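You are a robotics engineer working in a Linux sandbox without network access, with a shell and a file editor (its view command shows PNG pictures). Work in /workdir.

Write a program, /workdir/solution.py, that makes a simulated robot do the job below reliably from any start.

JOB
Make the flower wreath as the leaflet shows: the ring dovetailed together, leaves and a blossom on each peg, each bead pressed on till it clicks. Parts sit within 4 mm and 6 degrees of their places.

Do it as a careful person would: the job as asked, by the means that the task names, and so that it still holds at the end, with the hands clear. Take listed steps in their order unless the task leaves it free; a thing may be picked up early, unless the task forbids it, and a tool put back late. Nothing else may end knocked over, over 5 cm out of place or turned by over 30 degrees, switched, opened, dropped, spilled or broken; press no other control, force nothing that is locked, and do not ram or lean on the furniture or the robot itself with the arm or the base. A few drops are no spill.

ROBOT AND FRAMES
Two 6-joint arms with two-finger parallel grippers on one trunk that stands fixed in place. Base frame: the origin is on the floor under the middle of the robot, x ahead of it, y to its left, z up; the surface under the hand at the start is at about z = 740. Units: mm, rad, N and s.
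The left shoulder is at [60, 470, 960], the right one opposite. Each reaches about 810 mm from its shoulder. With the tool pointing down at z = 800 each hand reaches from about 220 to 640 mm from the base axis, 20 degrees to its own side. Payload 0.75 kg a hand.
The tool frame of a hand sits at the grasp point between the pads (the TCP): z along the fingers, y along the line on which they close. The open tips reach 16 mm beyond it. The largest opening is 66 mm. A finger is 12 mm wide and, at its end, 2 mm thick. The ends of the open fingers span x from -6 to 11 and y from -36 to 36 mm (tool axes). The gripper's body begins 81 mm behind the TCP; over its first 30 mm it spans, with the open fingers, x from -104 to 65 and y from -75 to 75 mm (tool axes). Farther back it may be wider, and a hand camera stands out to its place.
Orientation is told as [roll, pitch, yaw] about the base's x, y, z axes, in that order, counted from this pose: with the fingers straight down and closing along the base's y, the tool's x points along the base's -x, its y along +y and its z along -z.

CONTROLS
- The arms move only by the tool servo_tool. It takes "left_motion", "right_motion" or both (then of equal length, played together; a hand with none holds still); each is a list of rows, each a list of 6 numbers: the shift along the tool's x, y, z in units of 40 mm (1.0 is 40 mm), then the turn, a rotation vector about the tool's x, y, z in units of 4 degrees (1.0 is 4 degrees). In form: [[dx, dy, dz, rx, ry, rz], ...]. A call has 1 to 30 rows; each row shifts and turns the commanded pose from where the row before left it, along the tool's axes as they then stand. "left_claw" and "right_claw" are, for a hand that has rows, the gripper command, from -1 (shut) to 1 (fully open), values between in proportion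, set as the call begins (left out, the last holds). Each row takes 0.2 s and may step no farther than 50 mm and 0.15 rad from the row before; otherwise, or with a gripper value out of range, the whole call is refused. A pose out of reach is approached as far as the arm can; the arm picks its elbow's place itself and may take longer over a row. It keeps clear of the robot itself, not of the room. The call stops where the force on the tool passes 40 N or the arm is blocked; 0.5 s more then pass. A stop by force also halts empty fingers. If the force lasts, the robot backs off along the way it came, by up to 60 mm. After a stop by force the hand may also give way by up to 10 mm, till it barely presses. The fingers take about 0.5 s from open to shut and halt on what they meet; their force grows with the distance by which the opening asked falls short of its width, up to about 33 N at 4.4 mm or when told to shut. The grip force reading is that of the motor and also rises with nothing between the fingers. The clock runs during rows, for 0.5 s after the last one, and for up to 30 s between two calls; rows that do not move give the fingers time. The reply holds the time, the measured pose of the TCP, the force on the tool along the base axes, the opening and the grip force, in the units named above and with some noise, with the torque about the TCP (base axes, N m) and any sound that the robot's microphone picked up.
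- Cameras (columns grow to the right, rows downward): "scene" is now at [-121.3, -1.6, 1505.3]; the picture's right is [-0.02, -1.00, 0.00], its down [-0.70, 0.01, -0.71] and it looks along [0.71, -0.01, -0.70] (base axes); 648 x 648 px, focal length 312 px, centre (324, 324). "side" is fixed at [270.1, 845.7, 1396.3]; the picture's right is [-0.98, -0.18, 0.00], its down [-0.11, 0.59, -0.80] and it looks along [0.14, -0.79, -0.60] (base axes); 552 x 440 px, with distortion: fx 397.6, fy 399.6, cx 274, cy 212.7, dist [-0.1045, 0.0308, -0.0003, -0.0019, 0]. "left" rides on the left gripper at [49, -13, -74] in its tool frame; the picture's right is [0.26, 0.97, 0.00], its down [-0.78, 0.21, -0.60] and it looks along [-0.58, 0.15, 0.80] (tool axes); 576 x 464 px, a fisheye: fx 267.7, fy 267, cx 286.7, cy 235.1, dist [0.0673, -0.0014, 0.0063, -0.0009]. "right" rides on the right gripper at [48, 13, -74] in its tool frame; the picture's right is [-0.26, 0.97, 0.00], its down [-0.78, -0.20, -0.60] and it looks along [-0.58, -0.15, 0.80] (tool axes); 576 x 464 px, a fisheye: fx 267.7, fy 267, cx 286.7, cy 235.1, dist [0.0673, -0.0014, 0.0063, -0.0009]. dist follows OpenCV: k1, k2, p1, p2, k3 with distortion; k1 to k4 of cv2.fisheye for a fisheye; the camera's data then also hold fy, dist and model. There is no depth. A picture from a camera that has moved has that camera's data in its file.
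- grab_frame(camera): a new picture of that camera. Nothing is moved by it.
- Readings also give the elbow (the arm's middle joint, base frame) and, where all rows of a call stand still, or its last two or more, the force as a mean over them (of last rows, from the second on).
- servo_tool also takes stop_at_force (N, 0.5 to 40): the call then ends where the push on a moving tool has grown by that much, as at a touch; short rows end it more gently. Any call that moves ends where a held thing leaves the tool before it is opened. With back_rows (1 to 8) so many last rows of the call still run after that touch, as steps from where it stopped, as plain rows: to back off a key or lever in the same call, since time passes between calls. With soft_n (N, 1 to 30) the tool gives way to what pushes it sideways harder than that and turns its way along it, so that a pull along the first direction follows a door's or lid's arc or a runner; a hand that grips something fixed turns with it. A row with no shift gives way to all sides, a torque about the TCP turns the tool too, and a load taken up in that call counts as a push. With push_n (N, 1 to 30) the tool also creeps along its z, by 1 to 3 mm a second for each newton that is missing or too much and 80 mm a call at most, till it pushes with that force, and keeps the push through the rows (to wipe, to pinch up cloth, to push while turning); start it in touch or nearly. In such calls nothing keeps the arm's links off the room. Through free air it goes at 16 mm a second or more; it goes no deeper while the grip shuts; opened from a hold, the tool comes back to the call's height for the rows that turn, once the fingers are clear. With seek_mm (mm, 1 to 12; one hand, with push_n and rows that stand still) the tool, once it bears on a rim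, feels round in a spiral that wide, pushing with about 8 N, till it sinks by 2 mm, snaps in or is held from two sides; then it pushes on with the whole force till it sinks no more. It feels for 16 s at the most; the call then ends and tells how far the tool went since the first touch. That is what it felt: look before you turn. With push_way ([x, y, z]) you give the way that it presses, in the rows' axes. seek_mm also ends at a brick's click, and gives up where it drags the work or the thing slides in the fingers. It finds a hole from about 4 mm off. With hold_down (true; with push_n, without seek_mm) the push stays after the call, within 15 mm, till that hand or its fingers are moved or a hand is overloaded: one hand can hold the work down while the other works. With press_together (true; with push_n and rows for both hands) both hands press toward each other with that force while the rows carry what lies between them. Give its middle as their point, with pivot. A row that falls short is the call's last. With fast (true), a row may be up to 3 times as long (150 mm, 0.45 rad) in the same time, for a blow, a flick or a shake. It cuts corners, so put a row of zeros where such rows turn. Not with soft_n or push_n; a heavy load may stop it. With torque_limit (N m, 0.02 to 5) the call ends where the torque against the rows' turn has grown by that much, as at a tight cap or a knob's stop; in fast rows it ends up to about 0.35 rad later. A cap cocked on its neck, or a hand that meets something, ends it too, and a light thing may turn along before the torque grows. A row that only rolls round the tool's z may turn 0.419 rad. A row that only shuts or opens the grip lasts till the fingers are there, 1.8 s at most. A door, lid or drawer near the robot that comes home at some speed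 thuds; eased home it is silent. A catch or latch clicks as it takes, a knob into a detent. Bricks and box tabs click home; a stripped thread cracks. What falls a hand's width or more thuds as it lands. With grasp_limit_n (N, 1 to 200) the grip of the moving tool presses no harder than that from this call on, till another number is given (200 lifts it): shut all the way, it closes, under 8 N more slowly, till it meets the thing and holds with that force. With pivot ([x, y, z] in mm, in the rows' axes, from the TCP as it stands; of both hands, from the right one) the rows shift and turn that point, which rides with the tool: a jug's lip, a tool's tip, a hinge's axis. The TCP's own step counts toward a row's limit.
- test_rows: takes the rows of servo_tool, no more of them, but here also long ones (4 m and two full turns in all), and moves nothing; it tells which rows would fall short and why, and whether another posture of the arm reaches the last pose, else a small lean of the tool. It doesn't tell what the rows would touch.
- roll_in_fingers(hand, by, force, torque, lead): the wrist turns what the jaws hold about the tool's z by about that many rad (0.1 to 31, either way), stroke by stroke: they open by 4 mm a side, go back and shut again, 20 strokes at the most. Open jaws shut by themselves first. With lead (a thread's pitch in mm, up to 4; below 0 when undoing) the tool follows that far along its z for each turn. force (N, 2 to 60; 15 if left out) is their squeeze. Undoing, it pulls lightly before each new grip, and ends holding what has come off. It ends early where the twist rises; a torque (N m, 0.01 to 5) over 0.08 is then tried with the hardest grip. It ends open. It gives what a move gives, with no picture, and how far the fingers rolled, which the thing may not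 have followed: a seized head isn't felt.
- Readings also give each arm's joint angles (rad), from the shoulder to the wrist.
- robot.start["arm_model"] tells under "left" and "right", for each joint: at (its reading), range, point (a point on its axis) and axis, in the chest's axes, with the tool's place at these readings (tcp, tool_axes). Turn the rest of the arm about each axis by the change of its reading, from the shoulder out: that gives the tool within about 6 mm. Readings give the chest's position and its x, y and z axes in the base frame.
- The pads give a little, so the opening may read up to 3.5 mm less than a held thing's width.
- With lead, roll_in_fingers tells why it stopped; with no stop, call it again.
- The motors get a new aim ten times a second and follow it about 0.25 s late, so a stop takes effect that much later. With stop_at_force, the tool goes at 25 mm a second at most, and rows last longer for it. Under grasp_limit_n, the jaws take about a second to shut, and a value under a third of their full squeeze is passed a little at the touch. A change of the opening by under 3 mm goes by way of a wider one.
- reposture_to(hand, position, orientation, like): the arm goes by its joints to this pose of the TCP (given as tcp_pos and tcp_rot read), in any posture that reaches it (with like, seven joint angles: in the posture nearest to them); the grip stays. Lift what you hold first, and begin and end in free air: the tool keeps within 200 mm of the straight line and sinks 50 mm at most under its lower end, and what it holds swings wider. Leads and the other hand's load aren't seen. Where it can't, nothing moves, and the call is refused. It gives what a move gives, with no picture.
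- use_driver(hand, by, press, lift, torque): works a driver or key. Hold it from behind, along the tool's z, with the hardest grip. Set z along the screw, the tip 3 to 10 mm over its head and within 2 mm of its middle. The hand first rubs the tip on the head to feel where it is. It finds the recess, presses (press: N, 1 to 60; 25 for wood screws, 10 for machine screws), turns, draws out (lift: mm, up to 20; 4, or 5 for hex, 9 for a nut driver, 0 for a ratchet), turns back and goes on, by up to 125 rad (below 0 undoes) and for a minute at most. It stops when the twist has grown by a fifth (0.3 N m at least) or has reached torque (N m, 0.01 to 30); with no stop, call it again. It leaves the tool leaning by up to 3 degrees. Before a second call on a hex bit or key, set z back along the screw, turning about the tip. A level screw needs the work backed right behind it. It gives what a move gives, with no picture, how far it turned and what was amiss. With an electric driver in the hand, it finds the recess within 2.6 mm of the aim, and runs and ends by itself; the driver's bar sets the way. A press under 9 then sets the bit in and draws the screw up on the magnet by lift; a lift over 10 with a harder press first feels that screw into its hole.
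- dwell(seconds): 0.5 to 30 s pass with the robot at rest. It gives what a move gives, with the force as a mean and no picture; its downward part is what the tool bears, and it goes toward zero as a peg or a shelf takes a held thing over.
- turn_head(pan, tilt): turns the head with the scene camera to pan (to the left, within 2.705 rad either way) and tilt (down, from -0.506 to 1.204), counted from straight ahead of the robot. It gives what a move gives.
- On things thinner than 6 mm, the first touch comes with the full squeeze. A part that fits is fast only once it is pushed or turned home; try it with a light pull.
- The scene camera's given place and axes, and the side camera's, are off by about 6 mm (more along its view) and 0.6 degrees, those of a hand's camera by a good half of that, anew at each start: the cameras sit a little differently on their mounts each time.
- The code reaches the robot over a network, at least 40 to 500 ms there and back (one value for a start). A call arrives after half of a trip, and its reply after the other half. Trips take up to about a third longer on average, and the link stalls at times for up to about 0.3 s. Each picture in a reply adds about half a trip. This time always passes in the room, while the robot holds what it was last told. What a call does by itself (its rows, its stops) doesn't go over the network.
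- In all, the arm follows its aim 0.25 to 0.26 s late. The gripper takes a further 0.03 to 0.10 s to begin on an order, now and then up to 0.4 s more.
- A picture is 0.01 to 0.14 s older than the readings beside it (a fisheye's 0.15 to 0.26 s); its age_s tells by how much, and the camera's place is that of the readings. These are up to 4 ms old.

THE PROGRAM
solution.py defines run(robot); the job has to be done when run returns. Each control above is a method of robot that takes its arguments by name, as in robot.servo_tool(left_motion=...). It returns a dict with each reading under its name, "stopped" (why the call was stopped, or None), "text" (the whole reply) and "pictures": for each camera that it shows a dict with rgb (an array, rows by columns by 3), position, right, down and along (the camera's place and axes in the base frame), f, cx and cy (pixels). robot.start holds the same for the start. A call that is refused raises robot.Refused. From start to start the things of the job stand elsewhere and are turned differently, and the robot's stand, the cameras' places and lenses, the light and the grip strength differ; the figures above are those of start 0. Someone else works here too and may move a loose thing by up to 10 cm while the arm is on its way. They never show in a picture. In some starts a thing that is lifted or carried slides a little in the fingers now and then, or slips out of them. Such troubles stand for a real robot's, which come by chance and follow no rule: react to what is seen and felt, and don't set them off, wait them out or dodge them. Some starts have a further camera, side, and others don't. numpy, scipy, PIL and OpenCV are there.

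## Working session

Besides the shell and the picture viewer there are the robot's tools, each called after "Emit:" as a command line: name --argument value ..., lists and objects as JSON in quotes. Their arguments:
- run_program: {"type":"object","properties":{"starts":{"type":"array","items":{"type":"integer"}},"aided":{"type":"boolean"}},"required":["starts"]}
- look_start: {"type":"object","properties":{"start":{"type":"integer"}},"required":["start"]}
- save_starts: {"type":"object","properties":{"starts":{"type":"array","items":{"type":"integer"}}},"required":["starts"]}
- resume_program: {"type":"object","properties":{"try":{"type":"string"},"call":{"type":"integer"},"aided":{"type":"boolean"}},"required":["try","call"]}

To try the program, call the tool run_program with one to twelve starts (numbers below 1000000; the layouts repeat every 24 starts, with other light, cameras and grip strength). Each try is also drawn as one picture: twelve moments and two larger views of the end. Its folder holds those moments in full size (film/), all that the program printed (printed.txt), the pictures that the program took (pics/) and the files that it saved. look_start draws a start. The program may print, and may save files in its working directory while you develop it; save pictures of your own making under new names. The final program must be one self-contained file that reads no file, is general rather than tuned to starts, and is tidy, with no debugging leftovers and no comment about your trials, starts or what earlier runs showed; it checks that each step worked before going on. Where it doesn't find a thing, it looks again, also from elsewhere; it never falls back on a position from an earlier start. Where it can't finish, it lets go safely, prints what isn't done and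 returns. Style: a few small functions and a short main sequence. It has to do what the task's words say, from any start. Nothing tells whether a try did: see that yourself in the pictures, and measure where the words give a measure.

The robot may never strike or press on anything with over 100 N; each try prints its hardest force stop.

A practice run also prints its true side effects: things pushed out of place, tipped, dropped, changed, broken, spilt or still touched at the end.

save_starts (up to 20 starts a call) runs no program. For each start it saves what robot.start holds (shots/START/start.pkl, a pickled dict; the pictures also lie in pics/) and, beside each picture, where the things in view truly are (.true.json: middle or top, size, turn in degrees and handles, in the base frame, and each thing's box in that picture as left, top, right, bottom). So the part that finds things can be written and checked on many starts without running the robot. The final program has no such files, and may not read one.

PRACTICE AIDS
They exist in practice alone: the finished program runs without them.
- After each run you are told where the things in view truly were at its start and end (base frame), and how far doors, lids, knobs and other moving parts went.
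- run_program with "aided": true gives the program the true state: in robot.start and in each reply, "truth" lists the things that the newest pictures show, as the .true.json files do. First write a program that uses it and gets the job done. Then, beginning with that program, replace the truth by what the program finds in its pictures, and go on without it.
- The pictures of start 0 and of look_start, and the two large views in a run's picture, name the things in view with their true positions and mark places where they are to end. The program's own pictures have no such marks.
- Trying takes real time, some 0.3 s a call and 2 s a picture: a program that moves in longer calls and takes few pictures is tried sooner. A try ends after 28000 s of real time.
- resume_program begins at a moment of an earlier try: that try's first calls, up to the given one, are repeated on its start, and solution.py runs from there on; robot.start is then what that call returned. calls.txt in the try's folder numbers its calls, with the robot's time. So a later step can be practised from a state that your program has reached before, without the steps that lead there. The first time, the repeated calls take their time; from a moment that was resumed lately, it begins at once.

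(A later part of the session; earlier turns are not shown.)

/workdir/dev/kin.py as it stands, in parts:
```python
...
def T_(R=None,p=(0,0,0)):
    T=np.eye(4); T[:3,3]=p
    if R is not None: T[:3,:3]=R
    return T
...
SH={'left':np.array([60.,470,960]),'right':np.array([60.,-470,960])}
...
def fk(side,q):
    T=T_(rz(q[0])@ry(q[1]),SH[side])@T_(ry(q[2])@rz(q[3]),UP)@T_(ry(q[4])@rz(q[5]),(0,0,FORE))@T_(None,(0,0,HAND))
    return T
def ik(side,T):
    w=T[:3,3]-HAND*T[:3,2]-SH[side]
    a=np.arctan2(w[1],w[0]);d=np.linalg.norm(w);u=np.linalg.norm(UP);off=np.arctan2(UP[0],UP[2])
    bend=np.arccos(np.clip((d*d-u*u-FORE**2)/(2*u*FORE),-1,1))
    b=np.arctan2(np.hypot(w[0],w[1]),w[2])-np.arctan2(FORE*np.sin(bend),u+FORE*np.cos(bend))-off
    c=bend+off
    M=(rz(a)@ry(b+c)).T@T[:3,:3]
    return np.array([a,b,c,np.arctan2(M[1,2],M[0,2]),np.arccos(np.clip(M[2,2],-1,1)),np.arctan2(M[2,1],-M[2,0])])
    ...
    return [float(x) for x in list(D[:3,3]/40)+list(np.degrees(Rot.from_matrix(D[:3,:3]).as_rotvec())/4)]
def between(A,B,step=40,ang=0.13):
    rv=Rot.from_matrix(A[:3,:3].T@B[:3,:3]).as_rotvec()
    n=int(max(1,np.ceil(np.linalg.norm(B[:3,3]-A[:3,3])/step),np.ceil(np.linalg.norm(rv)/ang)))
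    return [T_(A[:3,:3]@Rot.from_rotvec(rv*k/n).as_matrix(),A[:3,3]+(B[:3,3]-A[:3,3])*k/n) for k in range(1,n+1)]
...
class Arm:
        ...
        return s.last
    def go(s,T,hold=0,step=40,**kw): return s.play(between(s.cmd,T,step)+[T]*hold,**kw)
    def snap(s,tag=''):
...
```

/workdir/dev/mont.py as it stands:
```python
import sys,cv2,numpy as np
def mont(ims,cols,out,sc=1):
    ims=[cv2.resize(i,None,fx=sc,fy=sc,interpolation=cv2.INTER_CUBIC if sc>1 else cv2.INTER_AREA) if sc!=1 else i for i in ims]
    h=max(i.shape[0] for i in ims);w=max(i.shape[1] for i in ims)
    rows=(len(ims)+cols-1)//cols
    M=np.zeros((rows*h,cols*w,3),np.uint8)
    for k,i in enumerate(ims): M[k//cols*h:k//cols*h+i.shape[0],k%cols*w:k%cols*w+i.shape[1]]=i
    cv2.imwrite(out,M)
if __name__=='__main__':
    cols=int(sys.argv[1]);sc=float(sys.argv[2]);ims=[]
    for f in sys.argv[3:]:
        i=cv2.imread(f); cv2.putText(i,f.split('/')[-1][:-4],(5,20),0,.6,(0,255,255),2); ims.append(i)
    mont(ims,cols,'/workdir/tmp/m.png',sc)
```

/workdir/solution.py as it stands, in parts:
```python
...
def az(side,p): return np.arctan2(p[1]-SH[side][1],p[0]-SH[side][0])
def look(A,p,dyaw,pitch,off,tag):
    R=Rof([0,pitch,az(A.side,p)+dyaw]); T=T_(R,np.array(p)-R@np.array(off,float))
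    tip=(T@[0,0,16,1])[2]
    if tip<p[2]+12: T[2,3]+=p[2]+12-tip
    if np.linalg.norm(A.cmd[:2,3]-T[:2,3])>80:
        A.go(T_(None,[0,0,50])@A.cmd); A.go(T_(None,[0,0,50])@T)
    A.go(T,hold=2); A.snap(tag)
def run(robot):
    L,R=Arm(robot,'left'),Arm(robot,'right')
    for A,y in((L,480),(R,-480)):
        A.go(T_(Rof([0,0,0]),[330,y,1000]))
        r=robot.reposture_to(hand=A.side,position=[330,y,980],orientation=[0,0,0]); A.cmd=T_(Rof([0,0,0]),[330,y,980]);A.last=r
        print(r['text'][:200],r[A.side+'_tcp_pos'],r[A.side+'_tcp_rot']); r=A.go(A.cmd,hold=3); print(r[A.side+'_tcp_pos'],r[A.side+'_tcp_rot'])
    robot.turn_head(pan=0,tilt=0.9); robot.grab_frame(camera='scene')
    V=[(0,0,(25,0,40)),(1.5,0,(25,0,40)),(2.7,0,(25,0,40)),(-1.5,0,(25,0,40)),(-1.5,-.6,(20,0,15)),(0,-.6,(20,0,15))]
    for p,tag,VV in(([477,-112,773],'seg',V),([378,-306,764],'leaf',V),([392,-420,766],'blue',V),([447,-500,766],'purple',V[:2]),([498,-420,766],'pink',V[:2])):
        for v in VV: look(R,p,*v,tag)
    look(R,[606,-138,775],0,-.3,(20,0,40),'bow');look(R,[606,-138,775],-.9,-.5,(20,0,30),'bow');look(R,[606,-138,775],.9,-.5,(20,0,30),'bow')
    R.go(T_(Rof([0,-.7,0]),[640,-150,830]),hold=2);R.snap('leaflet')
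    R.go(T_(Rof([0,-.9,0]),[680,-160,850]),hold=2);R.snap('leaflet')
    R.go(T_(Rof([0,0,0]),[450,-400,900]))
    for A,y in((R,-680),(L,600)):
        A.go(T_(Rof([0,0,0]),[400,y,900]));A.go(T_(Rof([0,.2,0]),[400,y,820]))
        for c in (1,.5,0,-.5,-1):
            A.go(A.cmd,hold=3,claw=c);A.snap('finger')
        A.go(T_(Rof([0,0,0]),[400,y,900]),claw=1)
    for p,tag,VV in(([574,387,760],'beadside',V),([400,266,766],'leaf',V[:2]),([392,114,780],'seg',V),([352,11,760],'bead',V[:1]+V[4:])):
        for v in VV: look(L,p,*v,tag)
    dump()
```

Emit:
run_program --starts '[0,24,48]' --aided true

```text
start 0: the program ran to its end; ended at 151 s after 143 calls; force stops 4, the hardest at 56 N; side effects: none; picture: runs/005_start0/film.png
truly, at the start (base frame, mm): bow segment middle [606.0, -138.0, 756.0], turned -94.0 degrees; ring segment middle [329.0, -119.0, 758.0], turned -81.0 degrees; leaf spray middle [618.0, -307.0, 762.0], turned -90.0 degrees; felt blossom middle [549.0, -501.0, 763.0], turned -67.0 degrees; ring segment middle [393.0, 422.0, 755.0], turned 101.0 degrees; leaf spray middle [538.0, -307.0, 762.0], turned -90.0 degrees; felt blossom middle [604.0, -421.0, 763.0], turned -44.0 degrees; ring segment middle [537.0, 281.0, 765.0], turned -167.0 degrees; leaf spray middle [458.0, -306.0, 762.0], turned -90.0 degrees; felt blossom middle [498.0, -420.0, 763.0], turned -21.0 degrees; ring segment middle [477.0, -112.0, 758.0], turned -59.0 degrees; leaf spray middle [378.0, -306.0, 762.0], turned -90.0 degrees; felt blossom middle [447.0, -500.0, 763.0], turned 2.0 degrees; ring segment middle [392.0, 114.0, 765.0], turned 50.0 degrees; leaf spray middle [400.0, 266.0, 762.0], turned 0.0 degrees; felt blossom middle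 [392.0, -420.0, 763.0], turned 25.0 degrees
truly, at the end (base frame, mm): bow segment middle [631.0, -124.0, 756.0], turned -92.0 degrees; ring segment middle [377.0, -154.0, 758.0], turned -109.0 degrees; leaf spray middle [613.0, -307.0, 762.0], turned -89.0 degrees; felt blossom middle [547.0, -502.0, 763.0], turned -66.0 degrees; ring segment middle [393.0, 422.0, 755.0], turned 101.0 degrees; leaf spray middle [533.0, -308.0, 762.0], turned -90.0 degrees; felt blossom middle [600.0, -421.0, 763.0], turned -43.0 degrees; ring segment middle [537.0, 282.0, 765.0], turned -167.0 degrees; leaf spray middle [453.0, -309.0, 762.0], turned -89.0 degrees; felt blossom middle [495.0, -422.0, 763.0], turned -21.0 degrees; ring segment middle [450.0, -104.0, 758.0], turned -61.0 degrees; leaf spray middle [373.0, -310.0, 762.0], turned -79.0 degrees; felt blossom middle [445.0, -502.0, 763.0], turned 3.0 degrees; ring segment middle [393.0, 114.0, 765.0], turned 50.0 degrees; leaf spray middle [400.0, 266.0, 762.0], turned 0.0 degrees; felt blossom middle [389.0, -423.0, 763.0], turned 25.0 degrees
clock: 3.4
left_tcp_pos: [329.7, 480.1, 981.6]
left_tcp_rot: [0.0, -0.002, -0.002]
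left_ft_force: [0.6, 0.3, 2.7]
left_moment: [-0.02, 0.14, 0.0]
left_gripper_width: 66.2
left_gripper_force: 0.1
left_ [329.7, 480.1, 981.6] [0.0, -0.002, -0.002]
[329.7, 480.5, 980.7] [0.0, 0.0, -0.002]
clock: 8.4
left_tcp_pos: [329.1, 480.1, 979.8]
left_tcp_rot: [0.0, 0.002, -0.001]
left_ft_force: [0.5, 0.0, 2.2]
left_moment: [-0.03, 0.11, -0.02]
left_gripper_width: 66.2
left_gripper_force: 0.2
left [329.5, -480.1, 981.1] [0.004, 0.004, -0.002]
[329.4, -480.0, 980.3] [0.0, 0.005, -0.002]

start 24: the program ran to its end; ended at 157 s after 143 calls; force stops 1, the hardest at 40 N; side effects: none; picture: runs/005_start24/film.png
truly, at the start (base frame, mm): bow segment middle [606.0, -137.0, 756.0], turned -94.0 degrees; ring segment middle [329.0, -119.0, 758.0], turned -81.0 degrees; leaf spray middle [618.0, -307.0, 762.0], turned -90.0 degrees; felt blossom middle [549.0, -501.0, 763.0], turned -67.0 degrees; ring segment middle [393.0, 422.0, 755.0], turned 101.0 degrees; leaf spray middle [538.0, -307.0, 762.0], turned -90.0 degrees; felt blossom middle [604.0, -420.0, 763.0], turned -44.0 degrees; ring segment middle [536.0, 281.0, 765.0], turned -167.0 degrees; leaf spray middle [458.0, -306.0, 762.0], turned -90.0 degrees; felt blossom middle [498.0, -420.0, 763.0], turned -21.0 degrees; ring segment middle [477.0, -111.0, 758.0], turned -59.0 degrees; leaf spray middle [378.0, -306.0, 762.0], turned -90.0 degrees; felt blossom middle [447.0, -499.0, 763.0], turned 2.0 degrees; ring segment middle [392.0, 114.0, 765.0], turned 50.0 degrees; leaf spray middle [400.0, 266.0, 762.0], turned 0.0 degrees; felt blossom middle [392.0, -419.0, 763.0], turned 25.0 degrees
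truly, at the end (base frame, mm): bow segment middle [606.0, -137.0, 756.0], turned -94.0 degrees; ring segment middle [346.0, -135.0, 758.0], turned -74.0 degrees; leaf spray middle [630.0, -325.0, 762.0], turned -90.0 degrees; felt blossom middle [564.0, -520.0, 763.0], turned -66.0 degrees; ring segment middle [393.0, 422.0, 755.0], turned 101.0 degrees; leaf spray middle [550.0, -326.0, 762.0], turned -90.0 degrees; felt blossom middle [618.0, -439.0, 763.0], turned -43.0 degrees; ring segment middle [536.0, 281.0, 765.0], turned -167.0 degrees; leaf spray middle [470.0, -327.0, 762.0], turned -90.0 degrees; felt blossom middle [512.0, -439.0, 763.0], turned -21.0 degrees; ring segment middle [477.0, -110.0, 758.0], turned -60.0 degrees; leaf spray middle [391.0, -327.0, 762.0], turned -89.0 degrees; felt blossom middle [462.0, -520.0, 763.0], turned 3.0 degrees; ring segment middle [392.0, 114.0, 765.0], turned 50.0 degrees; leaf spray middle [400.0, 266.0, 762.0], turned 0.0 degrees; felt blossom middle [406.0, -440.0, 763.0], turned 25.0 degrees
clock: 3.5
left_tcp_pos: [330.1, 480.3, 981.4]
left_tcp_rot: [-0.002, 0.003, -0.002]
left_ft_force: [1.2, 1.7, 3.9]
left_moment: [-0.07, 0.14, 0.03]
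left_gripper_width: 66.2
left_gripper_force: 0.0
le [330.1, 480.3, 981.4] [-0.002, 0.003, -0.002]
[329.9, 480.5, 980.5] [-0.002, 0.003, -0.002]
clock: 8.0
left_tcp_pos: [329.4, 479.8, 979.8]
left_tcp_rot: [-0.002, 0.005, -0.003]
left_ft_force: [0.5, 0.4, 3.3]
left_moment: [-0.02, 0.11, -0.02]
left_gripper_width: 66.2
left_gripper_force: 0.1
l [329.5, -480.1, 981.0] [0.005, 0.005, -0.002]
[329.3, -480.0, 979.5] [0.005, 0.005, -0.002]

start 48: the program ran to its end; ended at 213 s after 143 calls; force stops 1, the hardest at 40 N; side effects: none; picture: runs/005_start48/film.png
truly, at the start (base frame, mm): bow segment middle [606.0, -138.0, 756.0], turned -94.0 degrees; ring segment middle [329.0, -119.0, 758.0], turned -81.0 degrees; leaf spray middle [618.0, -307.0, 762.0], turned -90.0 degrees; felt blossom middle [549.0, -501.0, 763.0], turned -67.0 degrees; ring segment middle [393.0, 422.0, 755.0], turned 101.0 degrees; leaf spray middle [538.0, -307.0, 762.0], turned -90.0 degrees; felt blossom middle [604.0, -421.0, 763.0], turned -44.0 degrees; ring segment middle [537.0, 281.0, 765.0], turned -167.0 degrees; leaf spray middle [458.0, -306.0, 762.0], turned -90.0 degrees; felt blossom middle [498.0, -420.0, 763.0], turned -21.0 degrees; ring segment middle [477.0, -112.0, 758.0], turned -59.0 degrees; leaf spray middle [378.0, -306.0, 762.0], turned -90.0 degrees; felt blossom middle [447.0, -500.0, 763.0], turned 2.0 degrees; ring segment middle [392.0, 114.0, 765.0], turned 50.0 degrees; leaf spray middle [400.0, 266.0, 762.0], turned 0.0 degrees; felt blossom middle [392.0, -420.0, 763.0], turned 25.0 degrees
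truly, at the end (base frame, mm): bow segment middle [606.0, -138.0, 756.0], turned -94.0 degrees; ring segment middle [373.0, -147.0, 758.0], turned -46.0 degrees; leaf spray middle [634.0, -325.0, 762.0], turned -90.0 degrees; felt blossom middle [565.0, -518.0, 763.0], turned -66.0 degrees; ring segment middle [393.0, 422.0, 755.0], turned 101.0 degrees; leaf spray middle [554.0, -325.0, 762.0], turned -90.0 degrees; felt blossom middle [620.0, -438.0, 763.0], turned -44.0 degrees; ring segment middle [537.0, 281.0, 765.0], turned -167.0 degrees; leaf spray middle [474.0, -325.0, 762.0], turned -90.0 degrees; felt blossom middle [514.0, -438.0, 763.0], turned -21.0 degrees; ring segment middle [477.0, -112.0, 758.0], turned -59.0 degrees; leaf spray middle [387.0, -325.0, 762.0], turned -90.0 degrees; felt blossom middle [463.0, -518.0, 763.0], turned 2.0 degrees; ring segment middle [392.0, 114.0, 765.0], turned 50.0 degrees; leaf spray middle [400.0, 266.0, 762.0], turned 0.0 degrees; felt blossom middle [408.0, -438.0, 763.0], turned 25.0 degrees
clock: 3.9
left_tcp_pos: [330.4, 480.4, 980.8]
left_tcp_rot: [-0.003, 0.002, 0.0]
left_ft_force: [1.2, 1.3, 3.3]
left_moment: [-0.05, 0.1, 0.02]
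left_gripper_width: 65.9
left_gripper_force: 0.1
left_j [330.4, 480.4, 980.8] [-0.003, 0.002, 0.0]
[330.2, 480.1, 980.1] [-0.003, 0.002, 0.0]
clock: 9.6
left_tcp_pos: [329.8, 480.1, 979.3]
left_tcp_rot: [-0.003, 0.004, 0.0]
left_ft_force: [0.2, -0.2, 2.6]
left_moment: [-0.02, 0.07, -0.01]
left_gripper_width: 65.9
left_gripper_force: 0.3
lef [329.0, -480.1, 981.2] [0.002, 0.005, 0.0]
[329.2, -480.2, 980.3] [0.0, 0.007, 0.002]
```

```bash
cd /workdir; cat > tmp/j.py <<'EOF'
import sys; sys.path.insert(0,'dev')
from kin import *
from mont import *
np.set_printoptions(precision=1,suppress=True,linewidth=200)
for s in (0,24,48):
    L=pickle.load(open(f'runs/005_start{s}/log.pkl','rb'));n=0
    for e in L:
        if e['kind']=='pic': n+=1
        elif e['r']['stopped']: print(s,n,e['side'],e['r']['stopped'][:150],e['cmd'][:3,3],e['r'][e['side']+'_tcp_pos'],e['r'][e['side']+'_tcp_rot'])
    if s==24:
        ims=[]
        for e in L:
            if e['kind']=='pic':
                i=e['pic']['rgb'][...,::-1].copy();cv2.putText(i,f"{len(ims)} {e['tag']}",(5,40),0,1.3,(0,255,255),3);ims.append(i)
        mont(ims,8,'tmp/m.png',.42)
EOF
python3 tmp/j.py
```

```text
0 20 right stopped in row 2 (right hand): the force on the tool passed its limit at 40 N (the readings are from after the stop); the commanded pose is now the me [ 522.8 -417.2  806. ] [365.8, -71.6, 763.7] [0.246, 0.719, -1.986]
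0 24 right stopped in row 4 (right hand): the force on the tool passed its limit at 46 N (the readings are from after the stop); the commanded pose is now the me [ 606.4 -134.9  810.9] [482.2, -199.0, 780.1] [0.721, 0.103, -1.206]
0 27 right stopped in row 4 (right hand): the force on the tool passed its limit at 46 N (the readings are from after the stop); the commanded pose is now the me [ 400. -680.  900.] [357.0, -217.0, 777.6] [0.758, 0.297, -1.281]
0 27 right stopped in row 2 (right hand): the force on the tool passed its limit at 56 N (the readings are from after the stop); the commanded pose is now the me [ 400. -680.  820.] [358.6, -215.0, 775.7] [0.75, 0.325, -1.278]
24 22 right stopped in row 4 (right hand): the force on the tool passed its limit at 40 N (the readings are from after the stop); the commanded pose is now the me [ 612.2 -134.2  819.1] [427.9, -219.8, 776.0] [0.627, 0.155, -1.223]
48 22 right stopped in row 3 (right hand): the force on the tool passed its limit at 40 N (the readings are from after the stop); the commanded pose is now the me [ 612.2 -134.2  819.1] [410.8, -250.3, 784.2] [0.59, 0.194, -1.318]
```

View /workdir/tmp/m.png

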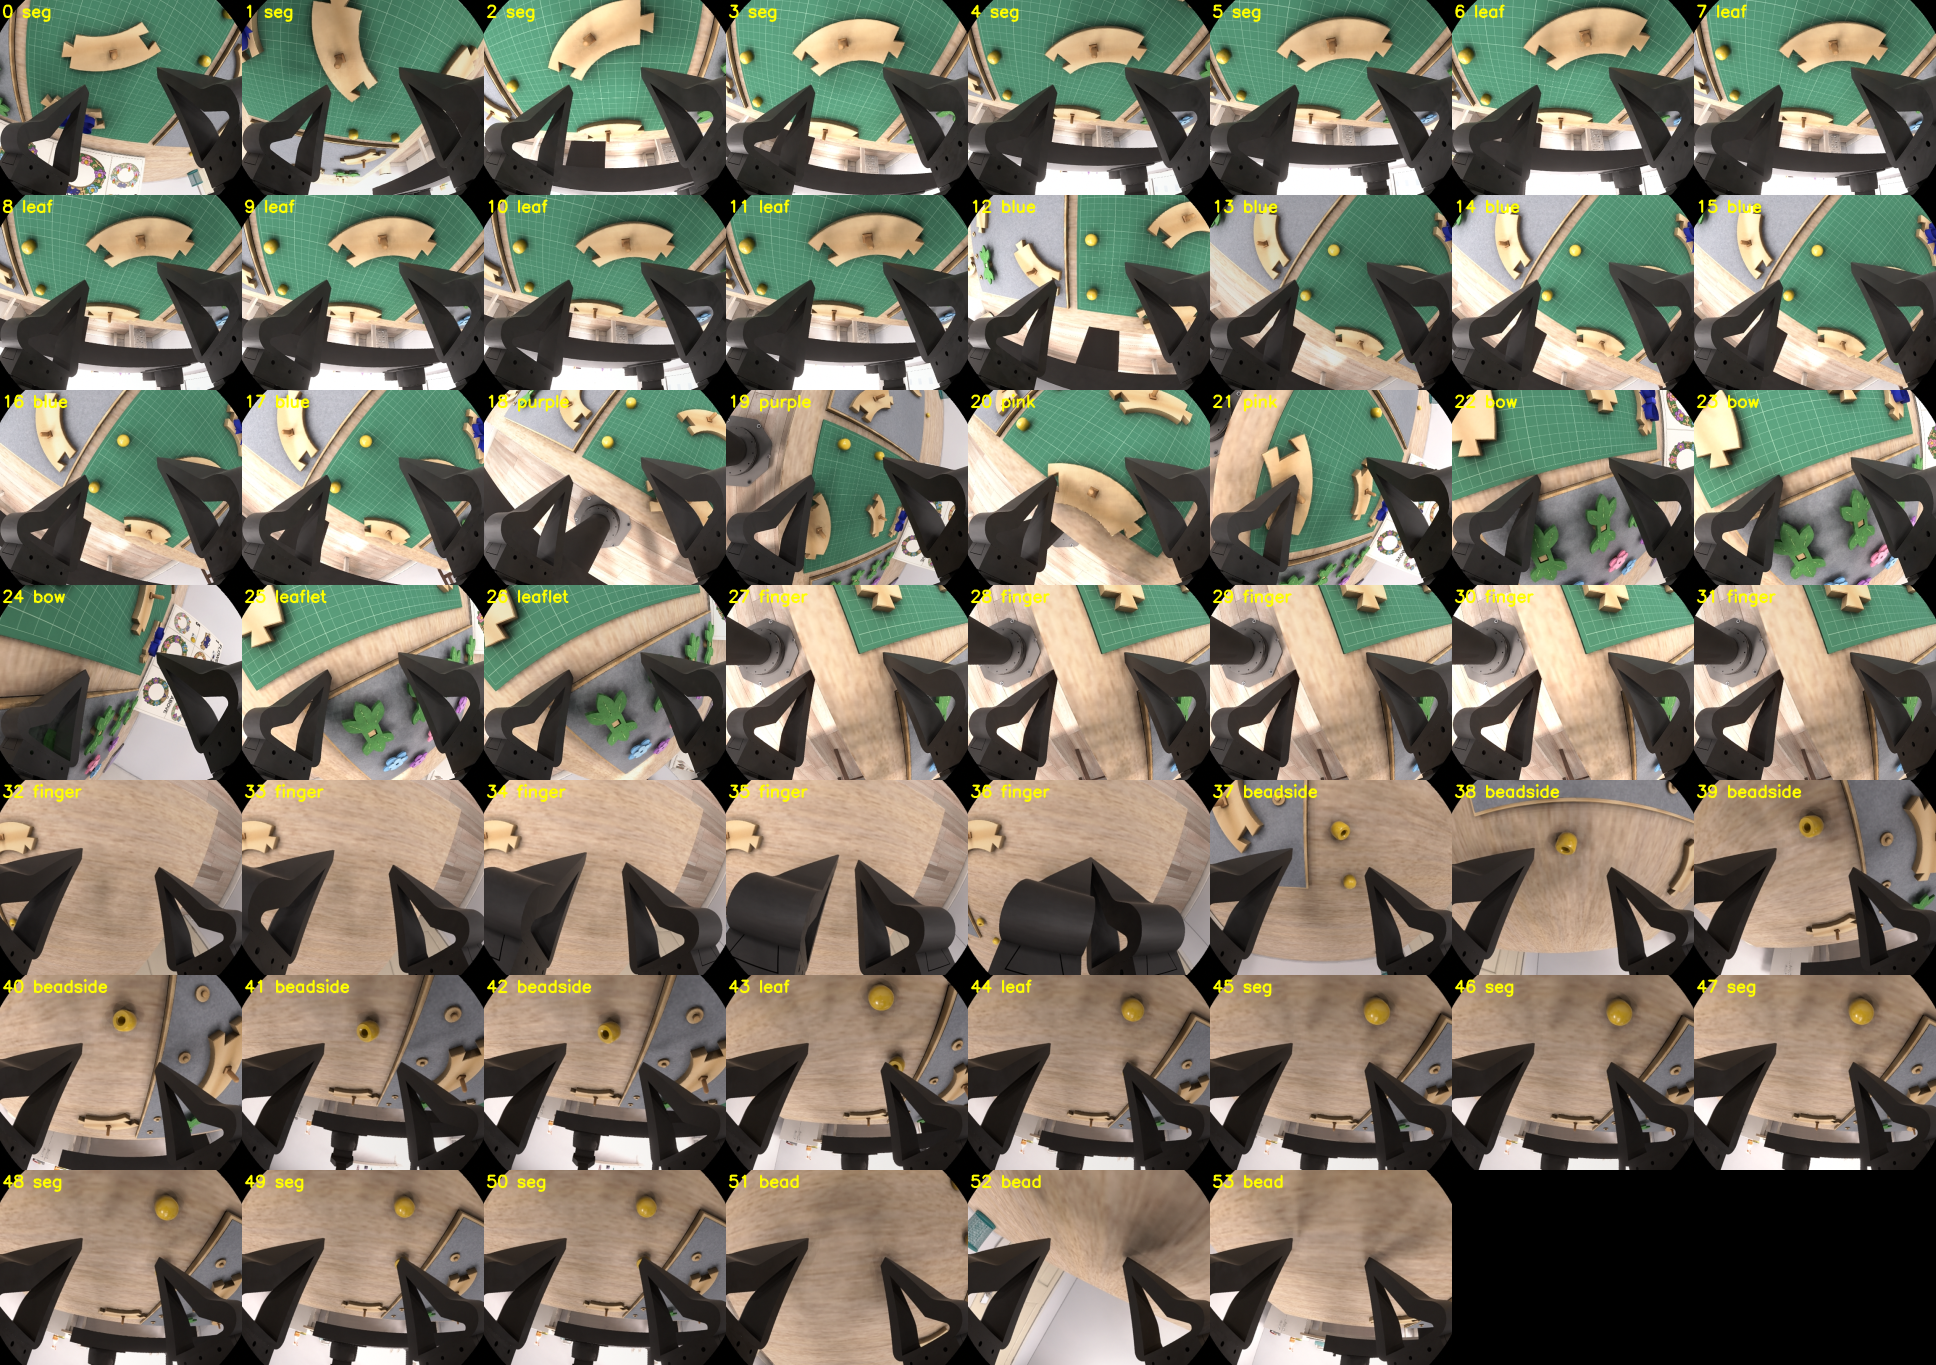

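```bash
cd /workdir && python3 - <<'EOF'
import pickle
L=pickle.load(open('runs/005_start24/log.pkl','rb'))
seen=set()
for e in L:
    if e['kind']=='move':
        for k in e['r']:
            if k not in seen and e is not L[0]: print(k,':',str(e['r'][k])[:300])
            seen.add(k)
        x=[l for l in e['r']['text'].split('\n') if l.split(':')[0] not in e['r']]
        if x and x[0][:12] not in seen: print(x); seen.add(x[0][:12])
s=open('dev/kin.py').read()
a=s.index('def between');b=s.index('LOG=[]')
s=s[:a]+'''def between(side,A,B,step=40,ang=0.11):
    qa,qb=ik(side,A),ik(side,B)
    def at(t): return T_(fk(side,qa+(qb-qa)*t)[:3,:3],A[:3,3]+(B[:3,3]-A[:3,3])*t)
    P=[at(t) for t in np.linspace(0,1,9)]
    turn=8*max(Rot.from_matrix(a[:3,:3].T@b[:3,:3]).magnitude() for a,b in zip(P,P[1:]))
    n=int(max(1,np.ceil(np.linalg.norm(B[:3,3]-A[:3,3])/step),np.ceil(turn/ang)))
    return [at(k/n) for k in range(1,n)]+[B]
'''+s[b:].replace('between(s.cmd','between(s.side,s.cmd')
open('dev/kin.py','w').write(s)
t=open('solution.py').read();t=t[t.index('def az('):]
t=t.replace("look(R,[606,-138,775],0,-.3,(20,0,40),'bow');look(R,[606,-138,775],-.9,-.5,(20,0,30),'bow');look(R,[606,-138,775],.9,-.5,(20,0,30),'bow')","look(R,[606,-138,775],0,-.45,(15,0,40),'bow');look(R,[606,-138,775],-.6,-.55,(15,0,30),'bow');look(R,[606,-138,775],.6,-.55,(15,0,30),'bow')")
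t=t.replace("    if np.linalg.norm(A.cmd[:2,3]","    if np.linalg.norm(T[:3,3]-HAND*T[:3,2]-SH[A.side])>595: print('skip',tag); return\n    if np.linalg.norm(A.cmd[:2,3]")
t=t.replace("        print(r['text'][:200],r[A.side+'_tcp_pos'],r[A.side+'_tcp_rot']); r=A.go(A.cmd,hold=3); print(r[A.side+'_tcp_pos'],r[A.side+'_tcp_rot'])\n","")
open('solution.py','w').write(s+t)
EOF
```

```text
left_mean force : [0.03, 0.5, 3.24]
right_mean force : [-0.1, 0.06, -0.04]
right joints allow a turn about the tool's z of : [2.967, -2.967]
right hand out of reach, approached as far as the arm can : row 4 (row 4: joint 6 at its end (1 is at the shoulder); short by 3.0 mm and 0.122 rad)
stops so far : 1, the hardest at 40 N
stopped in row 4 (right hand) : the force on the tool passed its limit at 40 N (the readings are from after the stop); the commanded pose is now the measured one
left hand out of reach, approached as far as the arm can : row 4 (row 4: joint 6 at its end (1 is at the shoulder); short by 3.0 mm and 0.105 rad)
```

Emit:
run_program --starts '[0,24,48]' --aided true

```text
start 0: the program ran to its end; ended at 262 s after 153 calls; force stops 4, the hardest at 67 N; side effects: wreath mat is still touched; picture: runs/006_start0/film.png
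truly, at the start (base frame, mm): bow segment middle [606.0, -138.0, 756.0], turned -94.0 degrees; ring segment middle [329.0, -119.0, 758.0], turned -81.0 degrees; leaf spray middle [618.0, -307.0, 762.0], turned -90.0 degrees; felt blossom middle [549.0, -501.0, 763.0], turned -67.0 degrees; ring segment middle [393.0, 422.0, 755.0], turned 101.0 degrees; leaf spray middle [538.0, -307.0, 762.0], turned -90.0 degrees; felt blossom middle [604.0, -421.0, 763.0], turned -44.0 degrees; ring segment middle [537.0, 281.0, 765.0], turned -167.0 degrees; leaf spray middle [458.0, -306.0, 762.0], turned -90.0 degrees; felt blossom middle [498.0, -420.0, 763.0], turned -21.0 degrees; ring segment middle [477.0, -112.0, 758.0], turned -59.0 degrees; leaf spray middle [378.0, -306.0, 762.0], turned -90.0 degrees; felt blossom middle [447.0, -500.0, 763.0], turned 2.0 degrees; ring segment middle [392.0, 114.0, 765.0], turned 50.0 degrees; leaf spray middle [400.0, 266.0, 762.0], turned 0.0 degrees; felt blossom middle [392.0, -420.0, 763.0], turned 25.0 degrees
truly, at the end (base frame, mm): bow segment middle [610.0, -139.0, 756.0], turned -94.0 degrees; ring segment middle [333.0, -120.0, 758.0], turned -81.0 degrees; leaf spray middle [618.0, -307.0, 762.0], turned -90.0 degrees; felt blossom middle [549.0, -501.0, 763.0], turned -67.0 degrees; ring segment middle [393.0, 422.0, 755.0], turned 101.0 degrees; leaf spray middle [538.0, -307.0, 762.0], turned -90.0 degrees; felt blossom middle [604.0, -421.0, 763.0], turned -44.0 degrees; ring segment middle [537.0, 281.0, 765.0], turned -167.0 degrees; leaf spray middle [458.0, -307.0, 762.0], turned -90.0 degrees; felt blossom middle [498.0, -420.0, 763.0], turned -21.0 degrees; ring segment middle [479.0, -111.0, 758.0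], turned -58.0 degrees; leaf spray middle [378.0, -306.0, 762.0], turned -84.0 degrees; felt blossom middle [447.0, -500.0, 763.0], turned 2.0 degrees; ring segment middle [393.0, 113.0, 765.0], turned 50.0 degrees; leaf spray middle [400.0, 266.0, 762.0], turned 0.0 degrees; felt blossom middle [392.0, -420.0, 763.0], turned 25.0 degrees

start 24: the program ran to its end; ended at 254 s after 153 calls; force stops 5, the hardest at 67 N; side effects: wreath mat is still touched; picture: runs/006_start24/film.png
truly, at the start (base frame, mm): bow segment middle [606.0, -137.0, 756.0], turned -94.0 degrees; ring segment middle [329.0, -119.0, 758.0], turned -81.0 degrees; leaf spray middle [618.0, -307.0, 762.0], turned -90.0 degrees; felt blossom middle [549.0, -501.0, 763.0], turned -67.0 degrees; ring segment middle [393.0, 422.0, 755.0], turned 101.0 degrees; leaf spray middle [538.0, -307.0, 762.0], turned -90.0 degrees; felt blossom middle [604.0, -420.0, 763.0], turned -44.0 degrees; ring segment middle [536.0, 281.0, 765.0], turned -167.0 degrees; leaf spray middle [458.0, -306.0, 762.0], turned -90.0 degrees; felt blossom middle [498.0, -420.0, 763.0], turned -21.0 degrees; ring segment middle [477.0, -111.0, 758.0], turned -59.0 degrees; leaf spray middle [378.0, -306.0, 762.0], turned -90.0 degrees; felt blossom middle [447.0, -499.0, 763.0], turned 2.0 degrees; ring segment middle [392.0, 114.0, 765.0], turned 50.0 degrees; leaf spray middle [400.0, 266.0, 762.0], turned 0.0 degrees; felt blossom middle [392.0, -419.0, 763.0], turned 25.0 degrees
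truly, at the end (base frame, mm): bow segment middle [610.0, -139.0, 756.0], turned -94.0 degrees; ring segment middle [333.0, -120.0, 758.0], turned -81.0 degrees; leaf spray middle [617.0, -305.0, 762.0], turned -91.0 degrees; felt blossom middle [547.0, -498.0, 763.0], turned -68.0 degrees; ring segment middle [393.0, 422.0, 755.0], turned 101.0 degrees; leaf spray middle [537.0, -304.0, 762.0], turned -91.0 degrees; felt blossom middle [602.0, -418.0, 763.0], turned -45.0 degrees; ring segment middle [592.0, 281.0, 765.0], turned -167.0 degrees; leaf spray middle [458.0, -303.0, 762.0], turned -91.0 degrees; felt blossom middle [497.0, -417.0, 763.0], turned -22.0 degrees; ring segment middle [479.0, -110.0, 758.0], turned -58.0 degrees; leaf spray middle [374.0, -304.0, 764.0], turned -67.0 degrees; felt blossom middle [445.0, -496.0, 763.0], turned 1.0 degrees; ring segment middle [392.0, 114.0, 765.0], turned 50.0 degrees; leaf spray middle [400.0, 266.0, 762.0], turned 0.0 degrees; felt blossom middle [371.0, -410.0, 761.0], turned 66.0 degrees

start 48: the program ran to its end; ended at 330 s after 153 calls; force stops 7, the hardest at 55 N; side effects: none; picture: runs/006_start48/film.png
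truly, at the start (base frame, mm): bow segment middle [606.0, -138.0, 756.0], turned -94.0 degrees; ring segment middle [329.0, -119.0, 758.0], turned -81.0 degrees; leaf spray middle [618.0, -307.0, 762.0], turned -90.0 degrees; felt blossom middle [549.0, -501.0, 763.0], turned -67.0 degrees; ring segment middle [393.0, 422.0, 755.0], turned 101.0 degrees; leaf spray middle [538.0, -307.0, 762.0], turned -90.0 degrees; felt blossom middle [604.0, -421.0, 763.0], turned -44.0 degrees; ring segment middle [537.0, 281.0, 765.0], turned -167.0 degrees; leaf spray middle [458.0, -306.0, 762.0], turned -90.0 degrees; felt blossom middle [498.0, -420.0, 763.0], turned -21.0 degrees; ring segment middle [477.0, -112.0, 758.0], turned -59.0 degrees; leaf spray middle [378.0, -306.0, 762.0], turned -90.0 degrees; felt blossom middle [447.0, -500.0, 763.0], turned 2.0 degrees; ring segment middle [392.0, 114.0, 765.0], turned 50.0 degrees; leaf spray middle [400.0, 266.0, 762.0], turned 0.0 degrees; felt blossom middle [392.0, -420.0, 763.0], turned 25.0 degrees
truly, at the end (base frame, mm): bow segment middle [605.0, -134.0, 756.0], turned -96.0 degrees; ring segment middle [329.0, -105.0, 758.0], turned -83.0 degrees; leaf spray middle [605.0, -293.0, 762.0], turned -94.0 degrees; felt blossom middle [522.0, -480.0, 763.0], turned -71.0 degrees; ring segment middle [393.0, 422.0, 755.0], turned 101.0 degrees; leaf spray middle [525.0, -287.0, 762.0], turned -94.0 degrees; felt blossom middle [582.0, -405.0, 763.0], turned -48.0 degrees; ring segment middle [537.0, 281.0, 765.0], turned -167.0 degrees; leaf spray middle [445.0, -281.0, 762.0], turned -94.0 degrees; felt blossom middle [477.0, -396.0, 763.0], turned -25.0 degrees; ring segment middle [474.0, -101.0, 758.0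], turned -59.0 degrees; leaf spray middle [372.0, -272.0, 762.0], turned -67.0 degrees; felt blossom middle [421.0, -471.0, 763.0], turned -1.0 degrees; ring segment middle [393.0, 114.0, 765.0], turned 50.0 degrees; leaf spray middle [400.0, 266.0, 762.0], turned 0.0 degrees; felt blossom middle [363.0, -384.0, 763.0], turned 69.0 degrees
```

```bash
cd /workdir; sed -i 's/005_/006_/; s/\[:150\]/[:20]/' tmp/j.py; sed -i "s/elif e\['r'\]\['stopped'\]: print(s,n,e\['side'\],e\['r'\]\['stopped'\]\[:20\]/elif e['r']['stopped'] or 'out of reach' in e['r']['text']: print(s,n,e['side'],str(e['r']['stopped'])[:20],e['r'][e['side']+'_moment'],e['r'][e['side']+'_ft_force']/" tmp/j.py; python3 tmp/j.py
```

```text
0 11 right None [-0.12, -0.16, 0.01] [1.4, 3.5, -4.5] [ 385.1 -302.3  789.2] [382.0, -310.1, 780.5] [0.208, -0.836, -0.434]
0 12 right None [0.13, 0.19, 0.04] [3.3, 2.3, -3.5] [ 385.1 -302.3  839.2] [368.5, -314.1, 825.4] [0.55, -0.698, -0.906]
0 12 right stopped in row 3 (ri [0.04, -0.07, 0.02] [0.6, 0.4, -4.8] [ 416.7 -416.3  806. ] [300.7, -387.2, 754.1] [0.442, -0.014, -0.909]
0 13 right stopped in row 15 (r [-0.21, 0.21, -0.07] [-1.5, 1.5, 3.1] [ 390.  -395.1  806. ] [265.8, -377.1, 755.7] [0.079, -0.305, 0.405]
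0 14 right None [-0.9, 2.47, -1.21] [4.1, -5.0, 6.2] [ 368.1 -412.8  806. ] [260.6, -378.2, 754.2] [0.0, -0.307, 0.623]
0 16 right None [0.06, -0.09, 0.02] [0.8, 0.0, -1.2] [ 393.8 -427.8  791.2] [267.2, -372.8, 755.2] [0.253, -0.187, -0.469]
0 17 right None [-0.12, 0.22, -0.12] [3.6, 2.1, 2.5] [ 399.9 -418.8  791.2] [270.3, -371.2, 757.6] [0.218, -0.372, -0.029]
0 18 right None [0.15, -0.07, 0.06] [0.2, -1.9, -2.1] [ 399.9 -418.8  841.2] [271.7, -380.3, 791.9] [0.211, -0.344, -0.026]
0 18 right stopped in row 3 (ri [-0.13, 0.04, -0.12] [-2.4, 0.5, 1.9] [ 471.9 -501.9  806. ] [295.3, -384.6, 772.4] [0.527, -0.223, -0.773]
0 19 right None [0.03, -0.09, 0.07] [-1.7, -1.1, -6.4] [ 450.7 -475.3  806. ] [288.3, -369.8, 775.1] [0.183, -0.52, 0.102]
0 24 right None [0.02, 0.05, 0.03] [5.9, 0.0, -2.3] [ 604.8 -140.6  808.4] [613.8, -435.0, 928.5] [0.562, -0.761, -0.656]
0 27 right None [-0.76, 0.42, 0.08] [11.3, 18.7, 0.2] [ 400. -680.  900.] [181.9, -307.4, 894.9] [0.49, 0.251, -1.366]
0 27 right None [-0.99, 0.4, 0.0] [-1.1, 2.0, 8.9] [ 400. -680.  820.] [193.1, -304.4, 871.6] [0.504, 0.304, -1.337]
0 32 right stopped in row 2 (ri [-0.11, 0.01, -0.07] [-1.0, -0.6, 3.5] [ 400. -680.  900.] [186.1, -308.4, 884.4] [0.493, 0.255, -1.363]
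24 11 right None [-0.07, -0.12, -0.06] [1.9, 3.2, -4.1] [ 385.1 -302.3  789.2] [381.5, -309.7, 781.3] [0.211, -0.836, -0.443]
24 12 right None [-0.01, 0.05, 0.01] [1.7, 3.3, -2.9] [ 385.1 -302.3  839.2] [369.3, -314.0, 826.1] [0.55, -0.698, -0.908]
24 12 right stopped in row 3 (ri [0.01, 0.1, -0.04] [-1.9, -0.6, 4.8] [ 416.7 -416.3  806. ] [300.0, -390.1, 770.5] [0.466, -0.028, -0.895]
24 14 right None [-0.02, -0.01, -0.02] [2.5, 1.8, -3.9] [ 368.1 -412.8  806. ] [296.0, -356.9, 778.6] [-0.12, -0.429, 0.92]
24 15 right None [-0.01, 0.25, 0.25] [5.5, 0.5, 1.4] [ 397.5 -444.4  806. ] [284.9, -361.0, 777.1] [0.468, 0.084, -1.113]
24 16 right None [0.46, 0.54, 0.85] [8.3, -6.8, -1.4] [ 393.8 -427.8  791.2] [284.5, -361.9, 773.5] [0.416, 0.016, -1.131]
24 18 right None [-0.44, -0.29, 0.53] [-5.1, -1.5, 0.4] [ 471.9 -501.9  856. ] [381.4, -435.4, 802.1] [-0.016, 0.334, 0.43]
24 19 right stopped in row 7 (ri [-0.03, 0.04, 0.03] [-3.2, -0.4, 0.7] [ 450.7 -475.3  806. ] [361.4, -445.7, 769.5] [0.113, 0.307, 0.833]
24 20 right None [-0.19, -0.19, 0.24] [-6.9, 0.0, 0.4] [ 522.8 -417.2  856. ] [414.0, -439.9, 806.4] [-0.061, 0.316, 0.283]
24 22 right None [-0.54, 0.01, 0.46] [-1.7, -1.4, 0.8] [ 602.7 -140.   867.5] [400.7, -373.1, 803.8] [0.183, 0.166, 1.592]
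24 23 right stopped in row 7 (ri [0.03, -0.11, 0.0] [-4.2, -2.0, 1.3] [ 603.1 -137.8  808.4] [392.4, -385.5, 770.7] [-0.122, 0.08, 1.142]
24 24 right None [-0.22, -0.61, -0.22] [-0.9, -10.3, 15.9] [ 604.8 -140.6  808.4] [404.0, -396.1, 777.6] [0.476, 0.035, 2.018]
24 25 right stopped in row 12 (r [0.18, 0.21, 0.11] [-7.1, -2.0, 6.1] [ 640. -150.  830.] [408.3, -369.2, 769.9] [-0.145, 0.129, 1.244]
24 26 right stopped in row 3 (ri [0.24, 0.18, -0.07] [-2.1, 0.2, 6.9] [ 680. -160.  850.] [414.6, -357.6, 767.5] [-0.093, 0.091, 1.384]
24 27 right None [0.08, -0.14, 0.13] [-11.6, -4.3, -1.4] [ 450. -400.  900.] [596.9, -464.7, 989.0] [-0.239, 0.916, 1.251]
24 27 right None [0.15, -0.14, 0.15] [-11.1, -3.6, -2.0] [ 400. -680.  900.] [600.7, -465.9, 990.1] [-0.237, 0.916, 1.253]
48 11 right None [-0.14, -0.14, 0.02] [2.0, 2.7, -5.0] [ 385.1 -302.3  789.2] [381.8, -309.4, 780.7] [0.208, -0.841, -0.437]
48 12 right None [0.08, 0.0, -0.02] [2.3, 3.4, -2.2] [ 385.1 -302.3  839.2] [369.5, -313.1, 826.1] [0.557, -0.7, -0.907]
48 17 right None [-0.01, -0.05, -0.02] [0.6, 1.5, -2.9] [ 399.9 -418.8  791.2] [350.2, -425.1, 801.4] [0.37, -0.67, -1.032]
48 18 right None [-0.08, -0.09, -0.09] [2.6, 3.2, -5.7] [ 399.9 -418.8  841.2] [350.0, -425.0, 802.3] [0.37, -0.672, -1.026]
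48 20 right stopped in row 12 (r [0.12, 0.32, -0.19] [4.0, 3.4, 4.9] [ 522.8 -417.2  856. ] [393.8, -430.0, 777.0] [-0.265, 0.662, 0.531]
48 20 right stopped in row 3 (ri [0.13, -0.12, -0.02] [-5.4, -2.1, 2.1] [ 522.8 -417.2  806. ] [393.2, -431.2, 779.0] [-0.25, 0.609, 0.557]
48 22 right stopped in row 8 (ri [0.09, -0.26, -0.07] [-1.0, -0.8, 2.7] [ 602.7 -140.   867.5] [363.1, -298.7, 774.8] [0.183, 0.435, 1.502]
48 22 right stopped in row 4 (ri [0.14, -0.16, 0.02] [-3.4, -3.3, 1.5] [ 602.7 -140.   817.5] [362.3, -301.4, 773.9] [0.133, 0.375, 1.522]
48 23 right stopped in row 8 (ri [0.38, 0.14, -0.01] [-2.4, -0.5, 6.9] [ 603.1 -137.8  808.4] [356.2, -305.6, 777.6] [-0.309, 0.253, 1.031]
48 25 right stopped in row 12 (r [0.09, -0.06, 0.09] [-2.9, -3.1, 0.6] [ 640. -150.  830.] [374.1, -293.2, 776.0] [-0.159, 0.312, 1.297]
48 26 right stopped in row 3 (ri [0.19, 0.27, 0.11] [-2.5, 0.5, 5.8] [ 680. -160.  850.] [377.1, -286.6, 771.6] [-0.129, 0.274, 1.361]
48 27 right None [-0.06, -0.07, 0.16] [1.2, -0.3, 0.3] [ 450. -400.  900.] [561.3, -359.1, 1012.9] [-0.331, 1.108, 1.142]
48 27 right None [0.07, -0.08, 0.16] [-1.5, -2.4, 0.4] [ 400. -680.  900.] [560.8, -359.9, 1015.3] [-0.335, 1.103, 1.134]
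```

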